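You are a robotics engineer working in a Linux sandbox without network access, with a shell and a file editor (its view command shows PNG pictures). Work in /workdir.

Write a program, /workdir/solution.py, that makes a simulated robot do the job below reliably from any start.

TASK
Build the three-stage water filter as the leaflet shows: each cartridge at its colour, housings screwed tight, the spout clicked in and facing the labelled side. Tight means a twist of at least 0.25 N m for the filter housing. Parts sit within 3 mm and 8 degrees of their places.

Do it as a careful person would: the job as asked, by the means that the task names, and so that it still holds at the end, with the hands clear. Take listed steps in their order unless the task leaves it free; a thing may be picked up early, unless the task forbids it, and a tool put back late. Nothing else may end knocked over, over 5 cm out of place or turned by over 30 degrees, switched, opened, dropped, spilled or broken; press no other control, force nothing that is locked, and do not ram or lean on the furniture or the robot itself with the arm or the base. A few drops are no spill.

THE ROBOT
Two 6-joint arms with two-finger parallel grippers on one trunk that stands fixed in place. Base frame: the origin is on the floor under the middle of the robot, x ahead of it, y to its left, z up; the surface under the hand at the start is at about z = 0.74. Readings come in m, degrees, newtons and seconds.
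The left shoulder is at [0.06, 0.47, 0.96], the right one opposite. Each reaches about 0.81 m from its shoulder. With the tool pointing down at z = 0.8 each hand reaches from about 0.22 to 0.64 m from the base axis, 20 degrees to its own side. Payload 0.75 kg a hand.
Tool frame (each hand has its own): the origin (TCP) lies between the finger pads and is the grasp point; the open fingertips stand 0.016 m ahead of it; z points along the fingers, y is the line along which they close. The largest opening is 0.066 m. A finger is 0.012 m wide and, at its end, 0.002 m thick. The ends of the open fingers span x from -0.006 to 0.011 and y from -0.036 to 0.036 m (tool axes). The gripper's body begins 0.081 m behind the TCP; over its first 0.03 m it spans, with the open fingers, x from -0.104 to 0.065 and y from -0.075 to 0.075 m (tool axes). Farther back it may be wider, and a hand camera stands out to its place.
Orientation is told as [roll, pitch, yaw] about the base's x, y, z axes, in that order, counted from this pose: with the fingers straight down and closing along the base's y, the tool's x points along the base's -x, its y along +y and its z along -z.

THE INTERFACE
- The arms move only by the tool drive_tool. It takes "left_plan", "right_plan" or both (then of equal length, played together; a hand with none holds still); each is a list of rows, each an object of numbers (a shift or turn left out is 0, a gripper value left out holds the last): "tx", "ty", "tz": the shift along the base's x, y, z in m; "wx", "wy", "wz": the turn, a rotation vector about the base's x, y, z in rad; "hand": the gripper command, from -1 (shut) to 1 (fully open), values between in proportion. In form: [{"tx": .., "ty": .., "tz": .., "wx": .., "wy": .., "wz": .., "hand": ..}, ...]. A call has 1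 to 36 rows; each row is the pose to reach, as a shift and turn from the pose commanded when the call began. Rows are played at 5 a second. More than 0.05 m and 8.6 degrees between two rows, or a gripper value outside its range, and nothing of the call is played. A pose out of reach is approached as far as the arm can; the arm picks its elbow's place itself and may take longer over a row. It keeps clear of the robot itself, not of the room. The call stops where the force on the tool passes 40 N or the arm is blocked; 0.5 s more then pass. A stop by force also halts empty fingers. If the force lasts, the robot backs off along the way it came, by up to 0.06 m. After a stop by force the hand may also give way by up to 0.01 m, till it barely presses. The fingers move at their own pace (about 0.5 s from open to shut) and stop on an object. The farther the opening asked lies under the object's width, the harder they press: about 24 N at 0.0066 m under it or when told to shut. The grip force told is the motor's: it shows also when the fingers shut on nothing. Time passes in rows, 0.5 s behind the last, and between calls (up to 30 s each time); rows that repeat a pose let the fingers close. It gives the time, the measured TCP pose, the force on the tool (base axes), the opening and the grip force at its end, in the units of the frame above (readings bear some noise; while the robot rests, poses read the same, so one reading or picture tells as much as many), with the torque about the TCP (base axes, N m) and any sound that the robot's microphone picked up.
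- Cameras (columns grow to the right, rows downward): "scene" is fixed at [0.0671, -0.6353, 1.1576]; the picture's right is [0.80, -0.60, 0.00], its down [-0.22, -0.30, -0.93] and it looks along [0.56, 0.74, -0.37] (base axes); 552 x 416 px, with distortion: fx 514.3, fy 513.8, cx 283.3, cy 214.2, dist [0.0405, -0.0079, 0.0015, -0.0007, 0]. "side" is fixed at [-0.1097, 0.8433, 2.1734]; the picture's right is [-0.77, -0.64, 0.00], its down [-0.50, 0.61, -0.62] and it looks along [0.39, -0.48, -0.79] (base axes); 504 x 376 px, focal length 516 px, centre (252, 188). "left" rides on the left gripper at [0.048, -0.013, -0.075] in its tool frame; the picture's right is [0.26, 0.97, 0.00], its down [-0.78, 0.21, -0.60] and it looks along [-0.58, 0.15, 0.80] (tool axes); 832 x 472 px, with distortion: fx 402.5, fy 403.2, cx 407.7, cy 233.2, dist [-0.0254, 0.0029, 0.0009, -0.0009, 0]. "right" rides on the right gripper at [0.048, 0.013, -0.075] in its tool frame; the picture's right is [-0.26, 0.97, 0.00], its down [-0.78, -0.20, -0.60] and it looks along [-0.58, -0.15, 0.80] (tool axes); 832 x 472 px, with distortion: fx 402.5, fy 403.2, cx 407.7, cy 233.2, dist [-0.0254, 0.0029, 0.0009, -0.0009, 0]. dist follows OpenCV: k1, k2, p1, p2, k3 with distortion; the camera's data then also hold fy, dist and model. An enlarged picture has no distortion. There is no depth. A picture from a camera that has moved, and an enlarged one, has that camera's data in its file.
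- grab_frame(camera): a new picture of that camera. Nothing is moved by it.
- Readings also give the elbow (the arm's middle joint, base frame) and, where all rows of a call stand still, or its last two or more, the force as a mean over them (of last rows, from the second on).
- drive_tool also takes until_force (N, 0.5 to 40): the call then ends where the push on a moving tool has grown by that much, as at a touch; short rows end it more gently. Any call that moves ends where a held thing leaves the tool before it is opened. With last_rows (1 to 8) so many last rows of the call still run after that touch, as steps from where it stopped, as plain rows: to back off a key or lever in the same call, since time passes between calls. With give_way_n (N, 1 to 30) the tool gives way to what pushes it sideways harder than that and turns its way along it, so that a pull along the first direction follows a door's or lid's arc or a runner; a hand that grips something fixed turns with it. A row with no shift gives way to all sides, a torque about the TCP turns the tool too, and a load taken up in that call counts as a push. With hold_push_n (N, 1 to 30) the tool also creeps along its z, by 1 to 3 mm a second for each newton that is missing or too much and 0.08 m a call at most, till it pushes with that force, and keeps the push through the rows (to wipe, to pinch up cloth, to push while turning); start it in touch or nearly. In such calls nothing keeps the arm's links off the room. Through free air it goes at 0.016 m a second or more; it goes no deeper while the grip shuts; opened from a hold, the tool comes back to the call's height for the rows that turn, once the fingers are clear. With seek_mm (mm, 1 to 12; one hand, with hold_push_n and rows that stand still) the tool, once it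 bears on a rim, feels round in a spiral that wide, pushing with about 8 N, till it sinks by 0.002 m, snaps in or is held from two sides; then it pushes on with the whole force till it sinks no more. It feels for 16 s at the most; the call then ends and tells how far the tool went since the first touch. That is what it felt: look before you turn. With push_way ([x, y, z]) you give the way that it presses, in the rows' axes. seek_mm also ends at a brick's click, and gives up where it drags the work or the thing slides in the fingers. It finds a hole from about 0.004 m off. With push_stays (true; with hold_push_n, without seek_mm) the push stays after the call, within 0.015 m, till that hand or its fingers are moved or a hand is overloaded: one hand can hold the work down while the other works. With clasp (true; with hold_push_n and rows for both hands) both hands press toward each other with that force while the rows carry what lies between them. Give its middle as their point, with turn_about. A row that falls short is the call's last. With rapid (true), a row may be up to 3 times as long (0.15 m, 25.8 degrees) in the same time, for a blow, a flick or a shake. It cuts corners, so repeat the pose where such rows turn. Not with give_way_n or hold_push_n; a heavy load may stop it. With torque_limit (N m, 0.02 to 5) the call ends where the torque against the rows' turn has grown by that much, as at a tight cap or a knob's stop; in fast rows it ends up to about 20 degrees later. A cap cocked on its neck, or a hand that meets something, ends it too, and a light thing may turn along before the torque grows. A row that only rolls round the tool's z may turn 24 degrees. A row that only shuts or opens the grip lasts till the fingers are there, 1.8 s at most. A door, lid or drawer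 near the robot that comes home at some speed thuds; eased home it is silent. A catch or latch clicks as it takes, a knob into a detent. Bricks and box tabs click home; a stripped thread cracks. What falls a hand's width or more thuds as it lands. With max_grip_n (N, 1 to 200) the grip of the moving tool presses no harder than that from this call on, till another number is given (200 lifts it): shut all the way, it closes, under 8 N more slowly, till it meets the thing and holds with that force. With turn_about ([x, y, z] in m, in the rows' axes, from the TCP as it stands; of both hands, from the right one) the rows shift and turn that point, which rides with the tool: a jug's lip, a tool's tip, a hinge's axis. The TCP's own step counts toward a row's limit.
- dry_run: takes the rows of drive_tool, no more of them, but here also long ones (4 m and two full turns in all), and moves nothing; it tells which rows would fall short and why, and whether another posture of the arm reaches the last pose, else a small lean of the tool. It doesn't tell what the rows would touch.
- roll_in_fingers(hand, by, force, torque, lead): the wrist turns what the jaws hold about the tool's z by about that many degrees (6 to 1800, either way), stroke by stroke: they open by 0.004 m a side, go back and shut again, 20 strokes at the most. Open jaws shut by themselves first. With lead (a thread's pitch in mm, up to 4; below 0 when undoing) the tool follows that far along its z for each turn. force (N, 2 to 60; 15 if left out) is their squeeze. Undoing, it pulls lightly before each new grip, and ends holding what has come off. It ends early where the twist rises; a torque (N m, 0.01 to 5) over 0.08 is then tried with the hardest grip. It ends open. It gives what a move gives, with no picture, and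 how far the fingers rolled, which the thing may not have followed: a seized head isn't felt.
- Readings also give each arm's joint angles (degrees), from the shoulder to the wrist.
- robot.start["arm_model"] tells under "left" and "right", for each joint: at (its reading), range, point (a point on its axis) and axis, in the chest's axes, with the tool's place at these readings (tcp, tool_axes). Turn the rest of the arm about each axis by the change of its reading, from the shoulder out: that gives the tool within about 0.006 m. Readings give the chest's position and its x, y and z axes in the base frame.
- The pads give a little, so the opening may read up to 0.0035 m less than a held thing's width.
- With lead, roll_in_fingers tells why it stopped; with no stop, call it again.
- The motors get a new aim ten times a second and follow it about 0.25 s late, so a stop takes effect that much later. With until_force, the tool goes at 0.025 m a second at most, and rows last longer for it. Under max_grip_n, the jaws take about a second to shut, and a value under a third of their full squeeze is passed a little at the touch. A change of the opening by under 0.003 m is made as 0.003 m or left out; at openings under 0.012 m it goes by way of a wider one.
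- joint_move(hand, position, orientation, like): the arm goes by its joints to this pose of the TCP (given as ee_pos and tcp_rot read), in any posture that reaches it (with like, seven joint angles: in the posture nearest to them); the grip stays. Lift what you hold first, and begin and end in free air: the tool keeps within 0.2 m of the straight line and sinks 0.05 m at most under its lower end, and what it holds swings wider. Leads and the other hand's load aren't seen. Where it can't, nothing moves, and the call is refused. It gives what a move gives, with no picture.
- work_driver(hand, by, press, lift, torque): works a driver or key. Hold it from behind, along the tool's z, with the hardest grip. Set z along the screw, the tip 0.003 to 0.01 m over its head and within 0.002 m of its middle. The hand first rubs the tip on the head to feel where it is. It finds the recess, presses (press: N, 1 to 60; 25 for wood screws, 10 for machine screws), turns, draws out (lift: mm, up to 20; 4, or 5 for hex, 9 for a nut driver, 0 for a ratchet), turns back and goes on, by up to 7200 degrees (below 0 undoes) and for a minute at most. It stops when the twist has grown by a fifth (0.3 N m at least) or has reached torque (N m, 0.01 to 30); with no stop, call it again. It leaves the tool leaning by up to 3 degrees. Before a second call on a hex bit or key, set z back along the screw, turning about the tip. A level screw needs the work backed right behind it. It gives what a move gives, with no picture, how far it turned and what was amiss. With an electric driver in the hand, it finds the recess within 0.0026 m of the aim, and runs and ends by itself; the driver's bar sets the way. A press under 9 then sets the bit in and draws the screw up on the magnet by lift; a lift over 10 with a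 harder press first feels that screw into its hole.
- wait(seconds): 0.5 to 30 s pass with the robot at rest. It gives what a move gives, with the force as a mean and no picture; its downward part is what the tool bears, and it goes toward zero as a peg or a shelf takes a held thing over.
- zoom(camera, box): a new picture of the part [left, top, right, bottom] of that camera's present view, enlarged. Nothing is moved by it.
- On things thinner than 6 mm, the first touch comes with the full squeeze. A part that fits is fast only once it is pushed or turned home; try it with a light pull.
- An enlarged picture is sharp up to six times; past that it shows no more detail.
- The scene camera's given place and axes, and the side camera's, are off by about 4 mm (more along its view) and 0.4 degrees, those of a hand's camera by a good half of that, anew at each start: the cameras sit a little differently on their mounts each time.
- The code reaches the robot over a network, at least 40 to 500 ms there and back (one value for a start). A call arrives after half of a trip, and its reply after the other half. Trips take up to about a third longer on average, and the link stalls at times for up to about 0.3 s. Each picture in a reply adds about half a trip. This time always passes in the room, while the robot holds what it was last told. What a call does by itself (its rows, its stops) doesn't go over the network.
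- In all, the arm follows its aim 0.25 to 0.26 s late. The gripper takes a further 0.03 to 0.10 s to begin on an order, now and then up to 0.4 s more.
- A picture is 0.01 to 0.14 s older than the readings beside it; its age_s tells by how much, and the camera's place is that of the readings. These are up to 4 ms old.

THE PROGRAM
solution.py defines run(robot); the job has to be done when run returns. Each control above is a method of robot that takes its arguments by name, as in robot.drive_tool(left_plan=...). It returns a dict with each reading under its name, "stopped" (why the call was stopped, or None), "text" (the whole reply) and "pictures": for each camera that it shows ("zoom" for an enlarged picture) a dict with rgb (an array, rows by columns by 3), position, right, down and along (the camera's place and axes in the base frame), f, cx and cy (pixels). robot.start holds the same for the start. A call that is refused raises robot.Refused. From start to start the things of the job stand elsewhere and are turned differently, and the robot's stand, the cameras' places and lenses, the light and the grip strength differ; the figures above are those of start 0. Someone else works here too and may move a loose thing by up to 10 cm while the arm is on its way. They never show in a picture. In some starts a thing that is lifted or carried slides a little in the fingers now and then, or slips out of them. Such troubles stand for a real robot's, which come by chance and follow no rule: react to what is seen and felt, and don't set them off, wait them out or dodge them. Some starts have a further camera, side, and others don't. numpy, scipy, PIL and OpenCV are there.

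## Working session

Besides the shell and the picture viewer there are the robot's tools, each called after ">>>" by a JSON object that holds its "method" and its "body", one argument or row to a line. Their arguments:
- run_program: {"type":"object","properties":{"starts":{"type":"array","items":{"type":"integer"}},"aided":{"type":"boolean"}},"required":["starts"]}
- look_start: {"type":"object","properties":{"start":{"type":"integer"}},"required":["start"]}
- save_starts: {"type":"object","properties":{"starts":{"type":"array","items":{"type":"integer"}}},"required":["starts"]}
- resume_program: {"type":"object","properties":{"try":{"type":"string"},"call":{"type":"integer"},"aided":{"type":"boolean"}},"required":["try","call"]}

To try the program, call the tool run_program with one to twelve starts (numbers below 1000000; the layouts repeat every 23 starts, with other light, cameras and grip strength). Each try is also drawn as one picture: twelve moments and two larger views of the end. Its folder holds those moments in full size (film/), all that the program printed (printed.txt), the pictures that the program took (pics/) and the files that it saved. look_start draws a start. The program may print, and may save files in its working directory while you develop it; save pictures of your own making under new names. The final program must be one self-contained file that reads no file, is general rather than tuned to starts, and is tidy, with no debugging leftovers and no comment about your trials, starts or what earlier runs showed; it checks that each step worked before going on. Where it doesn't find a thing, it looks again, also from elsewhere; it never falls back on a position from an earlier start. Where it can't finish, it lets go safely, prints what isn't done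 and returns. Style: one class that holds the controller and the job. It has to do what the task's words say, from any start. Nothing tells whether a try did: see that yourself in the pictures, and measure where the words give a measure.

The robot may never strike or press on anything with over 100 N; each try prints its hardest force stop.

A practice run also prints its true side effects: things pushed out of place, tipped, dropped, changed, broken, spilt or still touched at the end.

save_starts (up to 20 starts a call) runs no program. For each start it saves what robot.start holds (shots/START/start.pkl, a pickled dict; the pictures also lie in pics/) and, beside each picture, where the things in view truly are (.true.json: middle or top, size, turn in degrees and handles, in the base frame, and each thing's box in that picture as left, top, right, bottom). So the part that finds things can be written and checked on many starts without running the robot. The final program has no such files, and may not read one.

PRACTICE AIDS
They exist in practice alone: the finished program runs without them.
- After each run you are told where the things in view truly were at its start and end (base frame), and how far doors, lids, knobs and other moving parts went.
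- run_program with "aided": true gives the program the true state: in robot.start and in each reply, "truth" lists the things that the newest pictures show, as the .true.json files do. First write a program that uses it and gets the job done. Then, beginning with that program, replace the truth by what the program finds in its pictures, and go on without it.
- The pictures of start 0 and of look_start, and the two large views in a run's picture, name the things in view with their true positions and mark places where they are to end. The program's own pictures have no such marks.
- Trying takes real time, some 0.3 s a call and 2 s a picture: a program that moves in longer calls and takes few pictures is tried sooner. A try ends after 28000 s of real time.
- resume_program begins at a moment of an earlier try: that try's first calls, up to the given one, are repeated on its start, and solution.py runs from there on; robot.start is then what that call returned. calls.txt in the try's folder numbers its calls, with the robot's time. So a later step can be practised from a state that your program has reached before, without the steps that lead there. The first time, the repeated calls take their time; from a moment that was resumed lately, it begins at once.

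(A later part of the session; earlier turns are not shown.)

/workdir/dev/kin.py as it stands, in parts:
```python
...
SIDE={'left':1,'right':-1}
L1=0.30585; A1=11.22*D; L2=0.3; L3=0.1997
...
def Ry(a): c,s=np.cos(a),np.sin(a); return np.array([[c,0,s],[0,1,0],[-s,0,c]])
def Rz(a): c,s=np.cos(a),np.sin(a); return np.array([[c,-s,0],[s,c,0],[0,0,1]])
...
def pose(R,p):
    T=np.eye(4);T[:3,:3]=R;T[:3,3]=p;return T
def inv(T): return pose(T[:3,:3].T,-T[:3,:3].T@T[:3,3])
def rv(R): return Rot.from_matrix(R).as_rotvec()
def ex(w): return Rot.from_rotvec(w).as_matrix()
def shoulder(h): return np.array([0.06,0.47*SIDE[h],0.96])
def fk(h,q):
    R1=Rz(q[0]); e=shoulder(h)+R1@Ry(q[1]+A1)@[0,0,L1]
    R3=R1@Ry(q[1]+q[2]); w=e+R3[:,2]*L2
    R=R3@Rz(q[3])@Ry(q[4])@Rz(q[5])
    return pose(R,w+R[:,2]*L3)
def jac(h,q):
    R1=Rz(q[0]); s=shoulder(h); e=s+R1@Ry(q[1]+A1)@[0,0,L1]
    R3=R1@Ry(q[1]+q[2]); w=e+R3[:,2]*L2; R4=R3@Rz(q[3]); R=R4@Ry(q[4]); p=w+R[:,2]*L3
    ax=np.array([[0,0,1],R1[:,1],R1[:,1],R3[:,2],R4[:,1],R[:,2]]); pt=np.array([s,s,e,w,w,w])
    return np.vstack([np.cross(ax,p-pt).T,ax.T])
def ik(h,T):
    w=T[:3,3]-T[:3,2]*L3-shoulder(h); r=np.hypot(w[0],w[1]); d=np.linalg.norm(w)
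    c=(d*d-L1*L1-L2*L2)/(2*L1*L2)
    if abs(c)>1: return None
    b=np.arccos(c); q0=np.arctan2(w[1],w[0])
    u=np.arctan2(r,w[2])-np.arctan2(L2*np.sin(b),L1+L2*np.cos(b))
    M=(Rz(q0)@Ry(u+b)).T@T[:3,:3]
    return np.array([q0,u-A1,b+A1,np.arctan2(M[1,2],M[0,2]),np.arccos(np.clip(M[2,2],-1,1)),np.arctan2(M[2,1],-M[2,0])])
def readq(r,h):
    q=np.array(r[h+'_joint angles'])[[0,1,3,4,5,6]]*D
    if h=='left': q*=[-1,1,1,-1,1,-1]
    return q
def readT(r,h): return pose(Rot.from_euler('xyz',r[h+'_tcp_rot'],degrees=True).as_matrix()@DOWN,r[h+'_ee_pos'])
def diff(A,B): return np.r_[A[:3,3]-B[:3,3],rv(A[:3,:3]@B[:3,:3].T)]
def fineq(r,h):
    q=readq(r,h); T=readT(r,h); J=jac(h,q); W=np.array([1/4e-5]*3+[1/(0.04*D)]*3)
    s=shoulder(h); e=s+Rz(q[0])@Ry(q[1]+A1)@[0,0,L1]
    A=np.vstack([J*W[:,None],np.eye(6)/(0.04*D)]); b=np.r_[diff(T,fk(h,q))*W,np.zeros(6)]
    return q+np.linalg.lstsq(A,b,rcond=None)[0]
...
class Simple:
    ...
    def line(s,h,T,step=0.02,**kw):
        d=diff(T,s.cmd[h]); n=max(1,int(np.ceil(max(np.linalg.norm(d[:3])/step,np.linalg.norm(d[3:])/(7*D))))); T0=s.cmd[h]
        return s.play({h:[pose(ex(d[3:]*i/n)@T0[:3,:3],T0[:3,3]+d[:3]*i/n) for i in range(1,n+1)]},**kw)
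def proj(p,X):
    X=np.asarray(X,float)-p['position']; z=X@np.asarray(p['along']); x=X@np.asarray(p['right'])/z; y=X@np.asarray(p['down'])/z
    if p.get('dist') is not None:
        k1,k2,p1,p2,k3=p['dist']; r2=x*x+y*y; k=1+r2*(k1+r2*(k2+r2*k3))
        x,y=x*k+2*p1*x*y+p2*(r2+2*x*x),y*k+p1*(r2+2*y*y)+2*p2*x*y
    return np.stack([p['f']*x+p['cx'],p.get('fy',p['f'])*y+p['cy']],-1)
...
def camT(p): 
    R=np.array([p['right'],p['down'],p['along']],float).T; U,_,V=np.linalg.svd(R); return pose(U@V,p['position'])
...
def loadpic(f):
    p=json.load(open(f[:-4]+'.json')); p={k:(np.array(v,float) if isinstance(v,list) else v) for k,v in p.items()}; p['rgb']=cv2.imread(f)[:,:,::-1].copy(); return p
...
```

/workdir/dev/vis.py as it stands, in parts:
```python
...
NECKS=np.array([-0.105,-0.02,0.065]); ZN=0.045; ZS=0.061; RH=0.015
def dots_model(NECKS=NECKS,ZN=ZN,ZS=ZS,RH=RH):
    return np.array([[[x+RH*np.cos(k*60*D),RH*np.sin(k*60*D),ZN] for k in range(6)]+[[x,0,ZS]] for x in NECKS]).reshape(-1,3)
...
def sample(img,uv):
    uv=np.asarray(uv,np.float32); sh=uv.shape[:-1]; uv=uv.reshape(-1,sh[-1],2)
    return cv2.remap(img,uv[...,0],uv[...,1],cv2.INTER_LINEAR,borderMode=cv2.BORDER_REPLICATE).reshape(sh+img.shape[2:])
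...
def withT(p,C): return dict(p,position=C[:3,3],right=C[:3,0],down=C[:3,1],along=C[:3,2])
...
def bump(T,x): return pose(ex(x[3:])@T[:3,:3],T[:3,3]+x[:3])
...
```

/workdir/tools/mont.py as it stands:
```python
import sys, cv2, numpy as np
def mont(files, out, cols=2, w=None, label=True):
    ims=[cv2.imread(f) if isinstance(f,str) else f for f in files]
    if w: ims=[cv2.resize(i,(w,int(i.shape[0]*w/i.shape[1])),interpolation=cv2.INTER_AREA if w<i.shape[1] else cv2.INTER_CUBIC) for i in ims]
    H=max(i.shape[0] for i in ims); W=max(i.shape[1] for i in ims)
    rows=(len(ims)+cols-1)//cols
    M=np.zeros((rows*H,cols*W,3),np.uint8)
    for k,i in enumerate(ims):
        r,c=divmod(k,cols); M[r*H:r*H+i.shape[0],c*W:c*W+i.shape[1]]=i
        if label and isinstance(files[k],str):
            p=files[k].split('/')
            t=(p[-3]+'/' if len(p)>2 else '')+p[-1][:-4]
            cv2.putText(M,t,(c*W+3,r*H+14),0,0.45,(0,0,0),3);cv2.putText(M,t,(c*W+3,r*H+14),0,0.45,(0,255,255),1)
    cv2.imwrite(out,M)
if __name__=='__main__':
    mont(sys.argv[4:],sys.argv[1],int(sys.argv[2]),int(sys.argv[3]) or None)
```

```bash
cd /workdir; cat > tmp/c2.py <<'E'
import sys; sys.path.insert(0,'/workdir/dev')
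from vis import *
np.set_printoptions(precision=2,floatmode='fixed',sign=' ')
data=pickle.load(open('/workdir/tmp/cal.pkl','rb'))
A=[e for s in data for e in data[s] if len(e['I'])>=16]
# geometry + pixel offsets by variable projection
def res(g,e,x):
    M=dots_model(np.array([-0.105,-0.02+g[0],0.065]),ZN,ZS+g[1],RH+g[2]); W=M@e['TB'][:3,:3].T+e['TB'][:3,3]
    p=dict(e['p']); p['f']*=1+g[3]; p['fy']*=1+g[3]
    return (proj(withT(p,bump(e['C'],x)),W[e['I']])-e['uv']).ravel()
def numj(f,x,h=1e-6):
    r=f(x); return r,np.array([(f(x+h*v)-r)/h for v in np.eye(len(x))]).T
for sel in [A]+[[e for e in data[s] if e['h']==h and len(e['I'])>=16] for s in data for h in SIDE]:
    N=0;b=0
    for e in sel:
        r,J=numj(lambda v:res(v[:4],e,v[4:]),np.zeros(10)); Jx=J[:,4:]; P=np.eye(len(r))-Jx@np.linalg.pinv(Jx); N=N+J[:,:4].T@P@J[:,:4]; b=b+J[:,:4].T@P@r
    print(-np.linalg.solve(N,b)*1000, np.sqrt(np.diag(np.linalg.inv(N)))*200)
for s in data:
  for h in SIDE:
    X=np.array([e['X'] for e in data[s] if e['h']==h]); print(s,h,X[:,:3,3].mean(0)*1000,X[:,:3,3].std(0)*1000,Rot.from_matrix(X[:,:3,:3]).as_rotvec().mean(0)/D)
def model(e,x,var):
    h=e['h']; q=e['q']; J=jac(h,q); lever=J[2]
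    dq=x[:6].copy()
    if var>=1: dq+=x[16:22]*(lever-LM)
    if var>=2: dq+=x[22:28]*np.clip((ik(h,e['cmd'])-q-DM)/DS,-1,1)
    T=bump(e['T'],diff(fk(h,q+dq),fk(h,q)))
    C=T@bump(e['X'],x[6:12])
    return C,T
for s in data:
  for h in SIDE:
    E=[e for e in data[s] if e['h']==h]; LM=np.mean([jac(h,e['q'])[2] for e in E],0)
    dd=np.array([ik(h,e['cmd'])-e['q'] for e in E]); DM=dd.mean(0); DS=dd.std(0)
    for var in (0,1,2):
        def f(x):
            out=[]
            for e in E:
                C,T=model(e,x,var); TB=bump(e['TB'],np.r_[x[12:15],0,0,x[15]]); Cm=TB@inv(e['TB'])@e['C']
                Dl=Cm@inv(C); P=TB[:3,3]+[0,0,0.045]
                out.append(np.r_[(Dl[:3,:3]@P+Dl[:3,3]-P)*1000,rv(Dl[:3,:3])/D])
            return np.array(out)
        sd=np.r_[[2*D]*6,[.003]*3,[.3*D]*3,[.0004]*3,.3*D,[5*D]*6,[0.5*D]*6]
        sol=least_squares(lambda x:np.r_[(f(x)/[.4,.4,.4,.2,.2,.15]).ravel(),x/sd],np.zeros(28),loss='soft_l1',x_scale=sd,ftol=1e-4); x=sol.x
        print(s,h[0],var,'res',f(x).std(0),'dq',x[:6]/D,'cam',x[6:9]*1000,x[9:12]/D)
        if var==2: print('      base',x[12:15]*1000,x[15]/D,'flex',x[16:22]/D,'play',x[22:]/D)
E
time python3 tmp/c2.py
```

```text
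[ 0.02  0.25  0.18  2.14] [ 0.01  0.01  0.00  0.56]
[ 0.04  0.26  0.17  1.83] [ 0.02  0.02  0.01  1.43]
[ 0.05  0.25  0.15  5.03] [ 0.03  0.03  0.01  1.66]
[ 0.05  0.24  0.17  3.07] [ 0.02  0.02  0.01  1.34]
[ 0.03  0.30  0.17  0.65] [ 0.02  0.02  0.01  1.39]
[-0.03  0.20  0.18  1.74] [ 0.02  0.02  0.01  1.27]
[-0.03  0.22  0.21 -0.76] [ 0.02  0.03  0.01  1.59]
14 left [ 47.85 -12.49 -75.07] [ 0.45  0.46  0.19] [-31.17 -24.02  72.42]
14 right [ 47.73  12.75 -74.75] [ 0.46  0.38  0.20] [-25.68 -33.39 100.74]
4 left [ 47.52 -12.58 -74.62] [ 0.50  0.51  0.17] [-31.16 -23.96  72.38]
4 right [ 47.48  12.57 -74.62] [ 0.45  0.45  0.20] [-25.67 -33.35 100.76]
8 left [ 47.77 -12.70 -75.05] [ 0.68  0.73  0.24] [-31.16 -23.96  72.41]
8 right [ 47.46  12.84 -74.72] [ 0.61  0.54  0.19] [-25.69 -33.35 100.83]
14 l 0 res [ 0.47  0.41  0.85  0.13  0.18  0.10] dq [-0.25  0.11 -0.05  0.25  0.68  3.00] cam [ 0.63 -0.56 -2.88] [-0.14 -0.23  0.06]
14 l 1 res [ 0.47  0.35  0.82  0.14  0.15  0.10] dq [-0.26  0.33 -0.26  0.26  0.72  3.04] cam [ 0.65 -0.42 -4.07] [-0.13 -0.27  0.06]
14 l 2 res [ 0.46  0.31  0.74  0.15  0.15  0.10] dq [-0.25  0.33 -0.26  0.25  0.73  3.03] cam [ 0.71 -0.43 -4.06] [-0.12 -0.27  0.06]
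      base [ 0.53 -0.60  0.03] -0.006320736055391036 flex [ 0.00  0.39  1.09  0.78  0.39  0.00] play [ 0.00 -0.05 -0.00  0.02  0.05  0.02]
14 r 0 res [ 0.44  0.45  0.77  0.23  0.17  0.11] dq [-0.40 -0.28  0.27  1.16  0.84 -2.09] cam [-3.99 -1.56  1.35] [ 0.01 -0.10 -0.02]
14 r 1 res [ 0.43  0.38  0.72  0.23  0.18  0.11] dq [-0.34 -0.11  0.04  1.14  0.87 -2.09] cam [-4.01 -1.58  1.47] [ 0.02 -0.12 -0.02]
14 r 2 res [ 0.38  0.41  0.74  0.23  0.18  0.11] dq [-0.34 -0.12  0.08  1.12  0.86 -2.07] cam [-3.99 -1.57  1.42] [ 0.01 -0.13 -0.02]
      base [ 1.21  2.97  0.13] 0.5672263204729427 flex [-0.00  1.18 -0.37 -0.59 -0.18 -0.00] play [-0.02 -0.00 -0.01  0.02  0.01  0.03]
4 l 0 res [ 0.54  0.51  0.67  0.16  0.18  0.12] dq [-0.91  0.08  0.11  0.96 -1.22  0.21] cam [-1.15 -1.25 -4.16] [-0.10 -0.10  0.02]
4 l 1 res [ 0.52  0.54  0.62  0.16  0.18  0.12] dq [-0.96 -0.07  0.29  0.95 -1.22  0.26] cam [-1.02 -1.19 -4.87] [-0.09 -0.11  0.03]
4 l 2 res [ 0.55  0.51  0.53  0.16  0.16  0.11] dq [-0.97  0.03  0.19  0.96 -1.21  0.26] cam [-1.02 -1.19 -5.27] [-0.08 -0.12  0.02]
      base [ 0.96 -0.66 -0.07] -0.7008959412021941 flex [-0.00 -1.34  3.29 -0.47 -0.20 -0.00] play [-0.00 -0.04  0.01  0.04 -0.03  0.05]
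4 r 0 res [ 0.63  0.32  0.65  0.16  0.19  0.12] dq [ 0.75 -0.34  0.45 -2.57  0.40  0.64] cam [ 1.65  1.92 -2.75] [-0.11  0.13  0.01]
4 r 1 res [ 0.56  0.29  0.58  0.17  0.19  0.13] dq [ 0.77 -0.07  0.17 -2.57  0.42  0.68] cam [ 1.71  1.91 -2.83] [-0.10  0.08  0.01]
4 r 2 res [ 0.57  0.26  0.58  0.17  0.19  0.13] dq [ 0.76 -0.08  0.19 -2.57  0.40  0.66] cam [ 1.72  1.89 -2.72] [-0.10  0.08  0.01]
      base [ 2.38  2.35  0.54] 0.1921227147280759 flex [-0.00  0.86 -0.62  0.02  0.38 -0.00] play [-0.01  0.01  0.00 -0.02  0.00  0.01]
8 l 0 res [ 0.45  0.47  0.50  0.16  0.14  0.08] dq [ 1.30 -0.60 -0.26 -3.56  1.39  0.96] cam [ 0.29  0.39 -0.75] [ 0.07  0.03  0.01]
8 l 1 res [ 0.46  0.40  0.47  0.18  0.13  0.10] dq [ 1.34 -0.46 -0.44 -3.58  1.46  1.00] cam [ 0.18  0.36 -0.02] [ 0.05  0.03  0.02]
8 l 2 res [ 0.48  0.39  0.43  0.18  0.13  0.10] dq [ 1.35 -0.42 -0.51 -3.59  1.48  1.01] cam [ 0.13  0.38 -0.01] [ 0.05  0.03  0.02]
      base [-1.17  0.99  0.35] 0.07177872732191277 flex [ 0.00  0.34  0.85 -2.29 -1.50 -0.00] play [-0.01 -0.00  0.03  0.01  0.03 -0.04]
8 r 0 res [  7.70  12.07   0.58   0.56   0.32   0.48] dq [-0.05  0.27 -0.20 -1.21  0.15  0.87] cam [-3.31  0.82 -1.80] [ 0.31 -0.38  0.01]
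8 r 1 res [  7.72  12.08   0.40   0.56   0.32   0.48] dq [-0.05  0.15 -0.05 -1.21  0.13  0.88] cam [-3.32  0.80 -1.80] [ 0.30 -0.38  0.01]
8 r 2 res [  7.72  12.07   0.41   0.56   0.32   0.48] dq [-0.05  0.16 -0.06 -1.21  0.13  0.89] cam [-3.33  0.79 -1.78] [ 0.30 -0.37  0.01]
      base [-0.24 -0.22  0.02] -0.8433738970113503 flex [-0.00 -1.12  2.10  0.09 -1.02  0.00] play [-0.00 -0.01  0.01 -0.00  0.01 -0.03]
real	1m8.061s
user	1m6.495s
sys	0m0.161s
```

```bash
cd /workdir; cat > tmp/c3.py <<'E'
import sys; sys.path.insert(0,'/workdir/dev')
from vis import *
np.set_printoptions(precision=2,floatmode='fixed',sign=' ')
data=pickle.load(open('/workdir/tmp/cal.pkl','rb'))
for s in data:
  for h in SIDE:
    E=[e for e in data[s] if e['h']==h]
    A=np.vstack([np.c_[e['T'][:3,:3],np.eye(3)] for e in E]); b=np.concatenate([e['p']['position']-e['T'][:3,3] for e in E])
    x=np.linalg.lstsq(A,b,rcond=None)[0]; print(s,h,x*1000,(A@x-b).reshape(-1,3).std(0)*1000, np.array([rv(e['X'][:3,:3]) for e in E]).std(0)/D)
    d=np.array([diff(fk(h,readq(e['read'],h)),e['T']) for e in E]); print('    fk',d[:,:3].mean(0)*1000,d[:,:3].std(0)*1000,d[:,3:].mean(0)/D,d[:,3:].std(0)/D)
for h in SIDE:
    X=[]
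    for s in range(20):
        st=pickle.load(open(f'/workdir/shots/{s}/start.pkl','rb')); x=inv(readT(st,h))@camT(st['pictures'][h]); X.append(np.r_[x[:3,3]*1000,rv(x[:3,:3])/D])
    print(np.mean(X,0),np.std(X,0))
E
time python3 tmp/c3.py
```

```text
14 left [ 47.75 -12.64 -75.40  -0.06   0.52  -0.50] [ 0.19  0.15  0.15] [ 0.09  0.08  0.05]
    fk [-0.05  0.09  0.05] [ 0.25  0.30  0.34] [ 0.02  0.00 -0.04] [ 0.06  0.06  0.05]
14 right [ 47.75  12.59 -74.84  -0.37   0.46  -0.08] [ 0.16  0.16  0.16] [ 0.07  0.08  0.04]
    fk [-0.08 -0.02  0.07] [ 0.33  0.30  0.40] [-0.02 -0.01  0.04] [ 0.06  0.06  0.05]
4 left [ 47.65 -12.65 -75.17   0.82  -0.09  -0.34] [ 0.13  0.14  0.15] [ 0.05  0.05  0.03]
    fk [ 0.08  0.18  0.10] [ 0.24  0.27  0.38] [ 0.02 -0.01 -0.03] [ 0.08  0.05  0.05]
4 right [ 47.66  12.65 -75.07   0.72   0.14  -0.27] [ 0.16  0.13  0.16] [ 0.07  0.06  0.03]
    fk [-0.04 -0.07  0.07] [ 0.28  0.20  0.42] [-0.02  0.00  0.04] [ 0.05  0.08  0.06]
8 left [ 47.67 -12.61 -75.12  -0.26   0.89  -0.40] [ 0.14  0.15  0.15] [ 0.06  0.06  0.04]
    fk [-0.05  0.09 -0.08] [ 0.22  0.31  0.35] [ 0.02 -0.01 -0.05] [ 0.04  0.06  0.05]
8 right [ 47.69  12.69 -75.19  -0.43   0.77  -0.38] [ 0.18  0.14  0.16] [ 0.07  0.07  0.04]
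    fk [-0.03 -0.05 -0.03] [ 0.25  0.27  0.33] [-0.03 -0.01  0.04] [ 0.06  0.06  0.05]
[ 47.48 -12.73 -74.87 -31.16 -23.97  72.43] [ 0.50  0.52  0.13  0.06  0.07  0.06]
[ 47.52  12.60 -74.84 -25.65 -33.36 100.77] [ 0.59  0.49  0.13  0.06  0.05  0.05]
real	0m0.754s
user	0m0.624s
sys	0m0.147s
```

```bash
cd /workdir; cat > tmp/c4.py <<'E'
import sys; sys.path.insert(0,'/workdir/dev')
from vis import *
np.set_printoptions(precision=2,floatmode='fixed',sign=' ')
data=pickle.load(open('/workdir/tmp/cal.pkl','rb'))
XN={'left':pose(ex(np.array([-31.16,-23.97,72.42])*D),[.0477,-.01263,-.0751]),'right':pose(ex(np.array([-25.67,-33.36,100.77])*D),[.0477,.01263,-.0751])}
M=dots_model(NECKS,0.045,0.06125,0.01518)
def numj(f,x,h=1e-6):
    r=f(x); return r,np.array([(f(x+h*v)-r)/h for v in np.eye(len(x))]).T
def fkg(h,q,g):
    # g: 6 frames x (3 shift,3 turn) before each joint + tool frame
    T=pose(np.eye(3),shoulder(h)); L=[pose(Rz(q[0]),[0,0,0]),pose(Ry(q[1]),Ry(q[1]+A1)@[0,0,L1]),pose(Ry(q[2]),Ry(q[2])@[0,0,L2]),pose(Rz(q[3]),[0,0,0]),pose(Ry(q[4]),Ry(q[4])@[0,0,L3]),pose(Rz(q[5]),[0,0,0])@pose(np.eye(3),XN[h][:3,3]),pose(XN[h][:3,:3],[0,0,0])]
    for i in range(7):
        if g[i].any(): T=T@pose(ex(g[i,3:]),g[i,:3])
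        T=T@L[i]
    return T
JI=[5,6+4,12+4,18+5,24+4,30+5]
LIN={}
for s in data:
  for h in SIDE:
    E=[e for e in data[s] if e['h']==h and len(e['I'])>=12 and np.linalg.norm(e['x'][:3])<0.03]
    off=np.mean([e['p']['position']-(e['T']@XN[h])[:3,3] for e in E],0)
    for e in E:
        W=M@e['TB'][:3,:3].T+e['TB'][:3,3]
        f=lambda x:(proj(withT(e['p'],bump(e['C'],x)),W[e['I']])-e['uv']).ravel()/0.2
        sol=least_squares(f,np.zeros(6),loss='soft_l1'); e['C']=bump(e['C'],sol.x); r,J=numj(f,np.zeros(6))
        e['W']=np.linalg.cholesky(np.linalg.inv(np.linalg.inv(J.T@J)+np.diag([.00015**2]*3+[(.04*D)**2]*3))).T
        C=camT(e['p']); C[:3,3]-=off; e['qc']=ik(h,C@inv(XN[h]))
    x=np.zeros(42+12)
    LM=np.mean([jac(h,e['q'])[2] for e in E],0); dd=np.array([ik(h,e['cmd'])-e['q'] for e in E]); DM=dd.mean(0); DS=dd.std(0)
    def f(x):
        return np.concatenate([e['W']@diff(fkg(h,e['qc']+x[42:48]*(jac(h,e['q'])[2])+x[48:54]*np.clip((ik(h,e['cmd'])-e['q']-DM)/DS,-1,1),x[:42].reshape(7,6)),e['C']) for e in E])
    sd0=np.full(54,1e-7); sd0[JI]=2*D; sd0[36:39]=.003; sd0[39:42]=.3*D; sd0[:3]=.0004
    for it in range(2):
        r,J=numj(f,x); A=np.vstack([J*sd0,np.eye(54)]); x=x+sd0*np.linalg.lstsq(A,-np.r_[r,x/sd0],rcond=None)[0]
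    r,J=numj(f,x)
    c=E[0]['TB'][:3,3]; Jy=np.concatenate([e['W']@np.r_[np.cross([0,0,1],e['C'][:3,3]-c),0,0,1] for e in E])
    LIN[s,h]=(r-J@x,np.c_[J,Jy],off)
pickle.dump(LIN,open('/workdir/tmp/lin.pkl','wb'))
E
time python3 tmp/c4.py
cat > tmp/c5.py <<'E'
import sys; sys.path.insert(0,'/workdir/dev')
from vis import *
from scipy.optimize import minimize
np.set_printoptions(precision=2,floatmode='fixed',sign=' ')
LIN=pickle.load(open('/workdir/tmp/lin.pkl','rb'))
U=np.r_[np.tile([.001]*3+[D]*3,7),[D]*13]
JI=[5,6+4,12+4,18+5,24+4,30+5]
def ev(sd,show=False):
    tot=0
    for k,(r,J,off) in LIN.items():
        A=J*sd*U; N=A.T@A+np.eye(len(sd)); y=-np.linalg.solve(N,A.T@r); e=r+A@y; tot+=e@e+y@y+np.linalg.slogdet(N)[1]
        if show: print(k,'chi',round(e.std(),2),(y*sd)[sd>0.02], 'off',off*1000)
    return tot
sd=np.full(55,1e-4); sd[JI]=[.7,.5,.5,2,1,2]; sd[36:39]=2.3; sd[39:42]=.2; sd[:3]=.4; sd[54]=.3
print(ev(sd,True))
for it in range(8):
    res=[]
    for i in range(54):
        for v in (.03,.1,.3,1,2,4):
            s=sd.copy(); s[i]=v; res.append((ev(s),i,v))
    res.sort(); print([(round(a),divmod(i,6),v) for a,i,v in res[:4]]); sd[res[0][1]]=res[0][2]
print([divmod(int(i),6) for i in np.nonzero(sd>0.02)[0]]); print(ev(sd,True))
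E
python3 tmp/c5.py
```

```text
(14, 'left') chi 1.7 [-1.37  1.51  0.50 -0.23  0.19 -0.17  0.22  0.65  2.94  0.87 -0.59 -3.15 -0.12 -0.23  0.03 -0.17] off [-0.14  0.59 -0.22]
(14, 'right') chi 1.46 [-1.73 -1.99  0.38 -0.38 -0.12  0.15  1.18  0.83 -1.94 -3.63 -1.31  0.62  0.00 -0.10 -0.02 -0.37] off [-0.30  0.52 -0.31]
(4, 'left') chi 1.76 [-2.17  2.19  0.92 -0.93  0.06  0.04  0.96 -1.35  0.19 -1.05 -1.41 -3.56 -0.12 -0.10  0.01  0.62] off [ 0.81 -0.08 -0.28]
(4, 'right') chi 1.66 [-1.71 -1.82 -0.04  0.73 -0.07  0.26 -2.51  0.39  0.81  2.30  2.32 -3.36 -0.09  0.05 -0.00 -0.03] off [ 0.73  0.16 -0.27]
(8, 'left') chi 1.74 [ 1.40 -1.34 -0.92  1.37 -0.48 -0.22 -3.52  1.32  1.17  0.74  0.56 -1.88  0.08  0.01  0.01  0.02] off [-0.26  0.89 -0.38]
(8, 'right') chi 1.6 [-0.38 -0.61  0.35  0.03  0.25 -0.20 -1.22  0.09  0.79 -3.16  0.65 -1.26  0.29 -0.37 -0.00  0.68] off [-0.48  0.74 -0.30]
4276.1828295756495
[(3499, (2, 2), 2), (3500, (2, 2), 4), (3518, (2, 2), 1), (3698, (3, 2), 2)]
[(2891, (3, 2), 2), (2891, (4, 2), 2), (2895, (3, 2), 4), (2895, (4, 2), 4)]
[(1686, (0, 1), 4), (1690, (0, 0), 4), (1782, (0, 1), 2), (1806, (0, 0), 2)]
[(1388, (0, 4), 0.3), (1397, (0, 4), 1), (1405, (0, 4), 2), (1413, (0, 4), 4)]
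[(1337, (0, 0), 4), (1349, (0, 2), 2), (1349, (1, 2), 2), (1353, (0, 2), 4)]
[(1294, (0, 2), 2), (1294, (1, 2), 2), (1298, (0, 2), 4), (1298, (1, 2), 4)]
[(1279, (0, 3), 0.1), (1280, (0, 3), 0.3), (1283, (3, 3), 0.03), (1287, (2, 2), 4)]
[(1270, (3, 3), 0.03), (1271, (2, 2), 4), (1273, (2, 5), 0.03), (1274, (3, 2), 4)]
[(0, 0), (0, 1), (0, 2), (0, 3), (0, 4), (0, 5), (1, 4), (2, 2), (2, 4), (3, 2), (3, 3), (3, 5), (4, 4), (5, 5), (6, 0), (6, 1), (6, 2), (6, 3), (6, 4), (6, 5), (9, 0)]
(14, 'left') chi 0.53 [-5.05  6.04  2.85 -0.02 -0.07 -0.28  0.23  3.47 -0.02  3.93  0.03  0.22  0.61  2.98 -0.13 -0.09  0.44 -0.08 -0.18  0.03 -0.07] off [-0.14  0.59 -0.22]
(14, 'right') chi 0.63 [-7.07 -5.97  1.88 -0.02 -0.08 -0.52  0.15  3.44 -0.09  3.34 -0.05  1.22  0.94 -1.91 -4.26 -1.55  3.10  0.02 -0.10 -0.02 -0.21] off [-0.30  0.52 -0.31]
(4, 'left') chi 0.6 [-9.58  3.04  2.60  0.05  0.27 -0.50 -0.33  3.53  0.29  3.57 -0.01  1.05 -1.33  0.23 -1.83 -0.82  0.22 -0.10 -0.08  0.01  0.20] off [ 0.81 -0.08 -0.28]
(4, 'right') chi 0.54 [-6.99 -5.90  1.21 -0.05 -0.41  0.69  0.52  3.70 -0.09  3.41  0.01 -2.44  0.52  0.84  1.76  2.03 -1.60 -0.13  0.07 -0.00  0.07] off [ 0.73  0.16 -0.27]
(8, 'left') chi 0.6 [-1.27  3.35 -1.20 -0.25  0.14  1.30 -0.22  3.98 -0.46  2.83  0.00 -3.47  1.50  1.22  0.38  0.74 -0.07  0.06  0.01  0.01  0.18] off [-0.26  0.89 -0.38]
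(8, 'right') chi 0.58 [-1.52 -8.79  0.21 -0.07 -0.30  0.46  0.29  3.91 -0.17  3.25  0.04 -1.12  0.10  0.92 -3.89  0.31  2.26  0.22 -0.41  0.00  0.36] off [-0.48  0.74 -0.30]
1270.178665983789
real	0m8.410s
user	0m9.662s
sys	0m0.072s
```

```bash
cd /workdir; sed -i 's/^M=dots_model.*/M=dots_model(np.array([-.104,-.02,.064]),0.045,0.06106,0.015)/' tmp/c4.py; python3 tmp/c4.py; sed -i 's/for it in range(8)/for it in range(5)/' tmp/c5.py; python3 tmp/c5.py
```

```text
(14, 'left') chi 0.57 [-0.16  0.20  0.17 -0.22  0.01  0.12  0.23  0.62  2.98 -0.62  0.04 -1.15 -0.08 -0.19  0.03 -0.16] off [-0.14  0.59 -0.22]
(14, 'right') chi 0.67 [-0.91 -1.02 -0.29 -0.39 -0.06  0.09  1.20  0.94 -1.96 -4.74 -1.69  1.75  0.03 -0.10 -0.02 -0.35] off [-0.30  0.52 -0.31]
(4, 'left') chi 0.86 [-0.79  0.68  0.08 -0.92 -0.22  0.40  0.96 -1.31  0.21 -2.49 -0.65 -1.60 -0.05 -0.05  0.01  0.63] off [ 0.81 -0.08 -0.28]
(4, 'right') chi 0.86 [-0.98 -1.03 -0.88  0.73  0.03  0.16 -2.51  0.49  0.77  1.19  1.77 -2.62 -0.10  0.05 -0.00 -0.05] off [ 0.73  0.16 -0.27]
(8, 'left') chi 0.95 [ 1.87 -1.87 -1.71  1.37 -0.35 -0.38 -3.54  1.46  1.18 -0.26  0.85 -0.65  0.08 -0.01  0.01  0.04] off [-0.26  0.89 -0.38]
(8, 'right') chi 0.91 [ 0.27  0.15 -0.03  0.03  0.10  0.00 -1.20  0.06  0.73 -4.48 -0.06  1.09  0.27 -0.35  0.00  0.62] off [-0.48  0.74 -0.30]
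1588.2401036130955
[(1297, (0, 4), 0.3), (1306, (0, 4), 1), (1314, (0, 4), 2), (1322, (0, 4), 4)]
[(1224, (0, 0), 2), (1225, (0, 0), 4), (1233, (0, 1), 2), (1236, (0, 1), 4)]
[(1178, (3, 4), 0.1), (1179, (3, 0), 1), (1182, (3, 4), 0.3), (1184, (3, 0), 2)]
[(1165, (0, 3), 0.1), (1168, (3, 3), 0.03), (1168, (0, 3), 0.3), (1172, (3, 3), 0.1)]
[(1157, (3, 3), 0.03), (1160, (2, 5), 0.03), (1161, (1, 3), 0.03), (1161, (2, 4), 0.3)]
[(0, 0), (0, 1), (0, 2), (0, 3), (0, 4), (0, 5), (1, 4), (2, 4), (3, 3), (3, 4), (3, 5), (4, 4), (5, 5), (6, 0), (6, 1), (6, 2), (6, 3), (6, 4), (6, 5), (9, 0)]
(14, 'left') chi 0.51 [-0.32  0.04 -0.11 -0.00 -0.06 -0.19  0.04  0.06  0.03  0.12  0.22  0.58  2.99 -0.64  0.08 -1.13 -0.08 -0.19  0.03 -0.15] off [-0.14  0.59 -0.22]
(14, 'right') chi 0.63 [-2.41 -0.09 -0.04 -0.01 -0.10 -0.55  0.06  0.03 -0.05 -0.01  1.22  0.95 -1.92 -4.81 -1.70  1.78  0.02 -0.10 -0.02 -0.19] off [-0.30  0.52 -0.31]
(4, 'left') chi 0.6 [-1.86 -0.08  0.20  0.04  0.27 -0.80 -0.47  0.41 -0.01  0.02  1.05 -1.32  0.22 -2.38 -0.65 -1.21 -0.10 -0.08  0.01  0.50] off [ 0.81 -0.08 -0.28]
(4, 'right') chi 0.54 [-2.24 -0.09 -0.34 -0.04 -0.42  0.66  0.43  0.05  0.02 -0.02 -2.44  0.51  0.83  1.17  1.86 -2.90 -0.13  0.07 -0.00  0.11] off [ 0.73  0.16 -0.27]
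(8, 'left') chi 0.62 [ 4.26 -0.19 -0.82 -0.23  0.16  1.16 -0.25 -0.25 -0.00 -0.19 -3.48  1.51  1.21 -0.26  0.90 -0.99  0.06  0.01  0.01  0.29] off [-0.26  0.89 -0.38]
(8, 'right') chi 0.58 [ 0.25 -0.16 -0.31 -0.08 -0.27  0.09  0.20  0.02  0.04 -0.09 -1.13  0.08  0.91 -4.42  0.14  1.06  0.22 -0.41  0.00  0.72] off [-0.48  0.74 -0.30]
1156.683362551317
```

```bash
cd /workdir; cat > tmp/f1.py <<'E'
import sys; sys.path.insert(0,'/workdir/dev')
from kin import *
np.set_printoptions(precision=2,floatmode='fixed',sign=' ')
def feats(h,q):
    T=fk(h,q); J=jac(h,q); ax=J[3:].T; s=shoulder(h); e=s+Rz(q[0])@Ry(q[1]+A1)@[0,0,L1]; w=T[:3,3]-T[:3,2]*L3
    pt=np.array([s,s,e,w,w,w]); g=np.array([0,0,-9.81]); tau=np.zeros(6)
    for m,c,n in ((0.79,s+(e-s)*0.68,2),(0.74,e+(w-e)*0.6,3),(0.75,T[:3,3]+T[:3,:3]@[-0.012,0,-0.115],6)):
        tau[:n]+=np.sum(ax*np.cross(c-pt,m*g),1)[:n]
    return tau
ALL={}
for s in (14,4,8):
  L=pickle.load(open(f'/workdir/runs/006_start{s}/log.pkl','rb'))
  for h in SIDE:
    R=[];prev=None;pq=None
    for e,e2 in zip(L,L[1:]):
        if e['call']=='drive_tool' and h+'_plan' in e['kw'] and e2['call']=='wait':
            qc=ik(h,e['note'][h]); q=fineq(e2['r'],h); q1=fineq(e['r'],h)
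            if prev is not None: R.append((q-qc,q-pq,feats(h,q),q-q1))
            prev=qc; pq=q
    R=np.array(R); ALL[s,h]=R; out=[]
    for j in range(6):
        m=abs(R[:,1,j])>1.5*D; A=np.c_[R[m,2,j],-np.sign(R[m,1,j])]; x=np.linalg.lstsq(A,R[m,0,j]/D,rcond=None)[0]; out.append(np.r_[x,(A@x-R[m,0,j]/D).std()])
    print(s,h[0],*out, 'late',R[:,3].std(0)/D)
R=np.concatenate(list(ALL.values()))
for j in range(6):
    m=abs(R[:,1,j])>1.5*D; sg=-np.sign(R[m,1,j]); A=np.c_[np.ones(m.sum()),R[m,2,j],sg,sg*abs(R[m,2,j])]; x=np.linalg.lstsq(A,R[m,0,j]/D,rcond=None)[0]; print(j,x,(A@x-R[m,0,j]/D).std(), R[:,2,j].mean(),R[:,2,j].std())
# table edge and platform from pictures
E
python3 tmp/f1.py
cat > tmp/top.py <<'E'
import sys; sys.path.insert(0,'/workdir/dev'); sys.path.insert(0,'/workdir/tools')
from vis import *
from mont import mont
ims=[]
for s in (1,2,7,12,4,5,15,18):
    p=loadpic(f'/workdir/shots/{s}/pics/000_side.png')
    X,Y=np.meshgrid(np.arange(1.0,0.0,-0.0025),np.arange(0.6,-0.6,-0.0025),indexing='ij')
    im=sample(p['rgb'],proj(p,np.stack([X,Y,X*0+0.74],-1)))[:,:,::-1].copy()
    for x in np.arange(0.1,1,0.1): v=int(round((1-x)/0.0025)); cv2.line(im,(0,v),(480,v),(0,255,0),1); cv2.putText(im,'%.1f'%x,(0,v),0,0.4,(0,0,255))
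    cv2.line(im,(240,0),(240,400),(0,255,0),1); ims.append(im)
mont(ims,'/workdir/tmp/a.png',4,400)
E
python3 tmp/top.py
```

```text
14 l [ 0.00  0.10  0.19] [ 0.17  0.68  0.26] [ 0.10  0.46  0.50] [ 1.16  0.14  0.25] [ 1.47  0.01  0.37] [-5.71  0.19  0.29] late [ 0.03  0.15  0.29  0.19  0.28  0.12]
14 r [ 0.00  0.06  0.16] [ 0.14  0.88  0.29] [ 0.22  0.63  0.41] [ 0.51  0.13  0.22] [ 0.30  0.14  0.31] [ 3.34  0.20  0.29] late [ 0.02  0.12  0.24  0.27  0.23  0.08]
4 l [ 0.00  0.06  0.12] [ 0.15  0.75  0.17] [ 0.17  0.36  0.26] [ 0.78  0.18  0.22] [ 0.36  0.12  0.17] [-1.77  0.35  0.24] late [ 0.01  0.09  0.22  0.22  0.21  0.06]
4 r [ 0.00  0.20  0.10] [ 0.16  0.78  0.12] [ 0.19  0.56  0.23] [ 0.58  0.15  0.22] [ 0.44  0.16  0.25] [-1.41  0.26  0.23] late [ 0.02  0.12  0.23  0.24  0.21  0.07]
8 l [ 0.00  0.21  0.12] [ 0.16  0.72  0.21] [ 0.16  0.43  0.39] [ 1.74  0.09  0.17] [ 0.40  0.18  0.28] [-2.96  0.30  0.24] late [ 0.02  0.11  0.21  0.26  0.18  0.07]
8 r [ 0.00  0.15  0.15] [ 0.15  0.69  0.23] [ 0.20  0.32  0.41] [ 0.80  0.12  0.31] [ 0.31  0.09  0.28] [-0.65  0.33  0.37] late [ 0.02  0.14  0.29  0.22  0.26  0.08]
0 [ 0.03  0.00  0.13  0.00] 0.1609167528460628 0.0 0.0
1 [ 0.23  0.13  0.15  0.08] 0.23255446212393688 7.511184367647924 0.8690843683824807
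2 [-0.35  0.27  1.00 -0.16] 0.4137038395116286 3.498886669082374 0.16694043699172118
3 [-0.00  0.79  0.11  0.31] 0.2426504612595563 0.010634328510227475 0.1368095997364156
4 [ 0.01  0.44  0.10  0.12] 0.29856688769510775 0.19820794385715906 0.0922532964398694
5 [-0.15 -1.05  0.15 -1.08] 0.3021092875962556 0.00017787442688904588 0.029868111407668457
```

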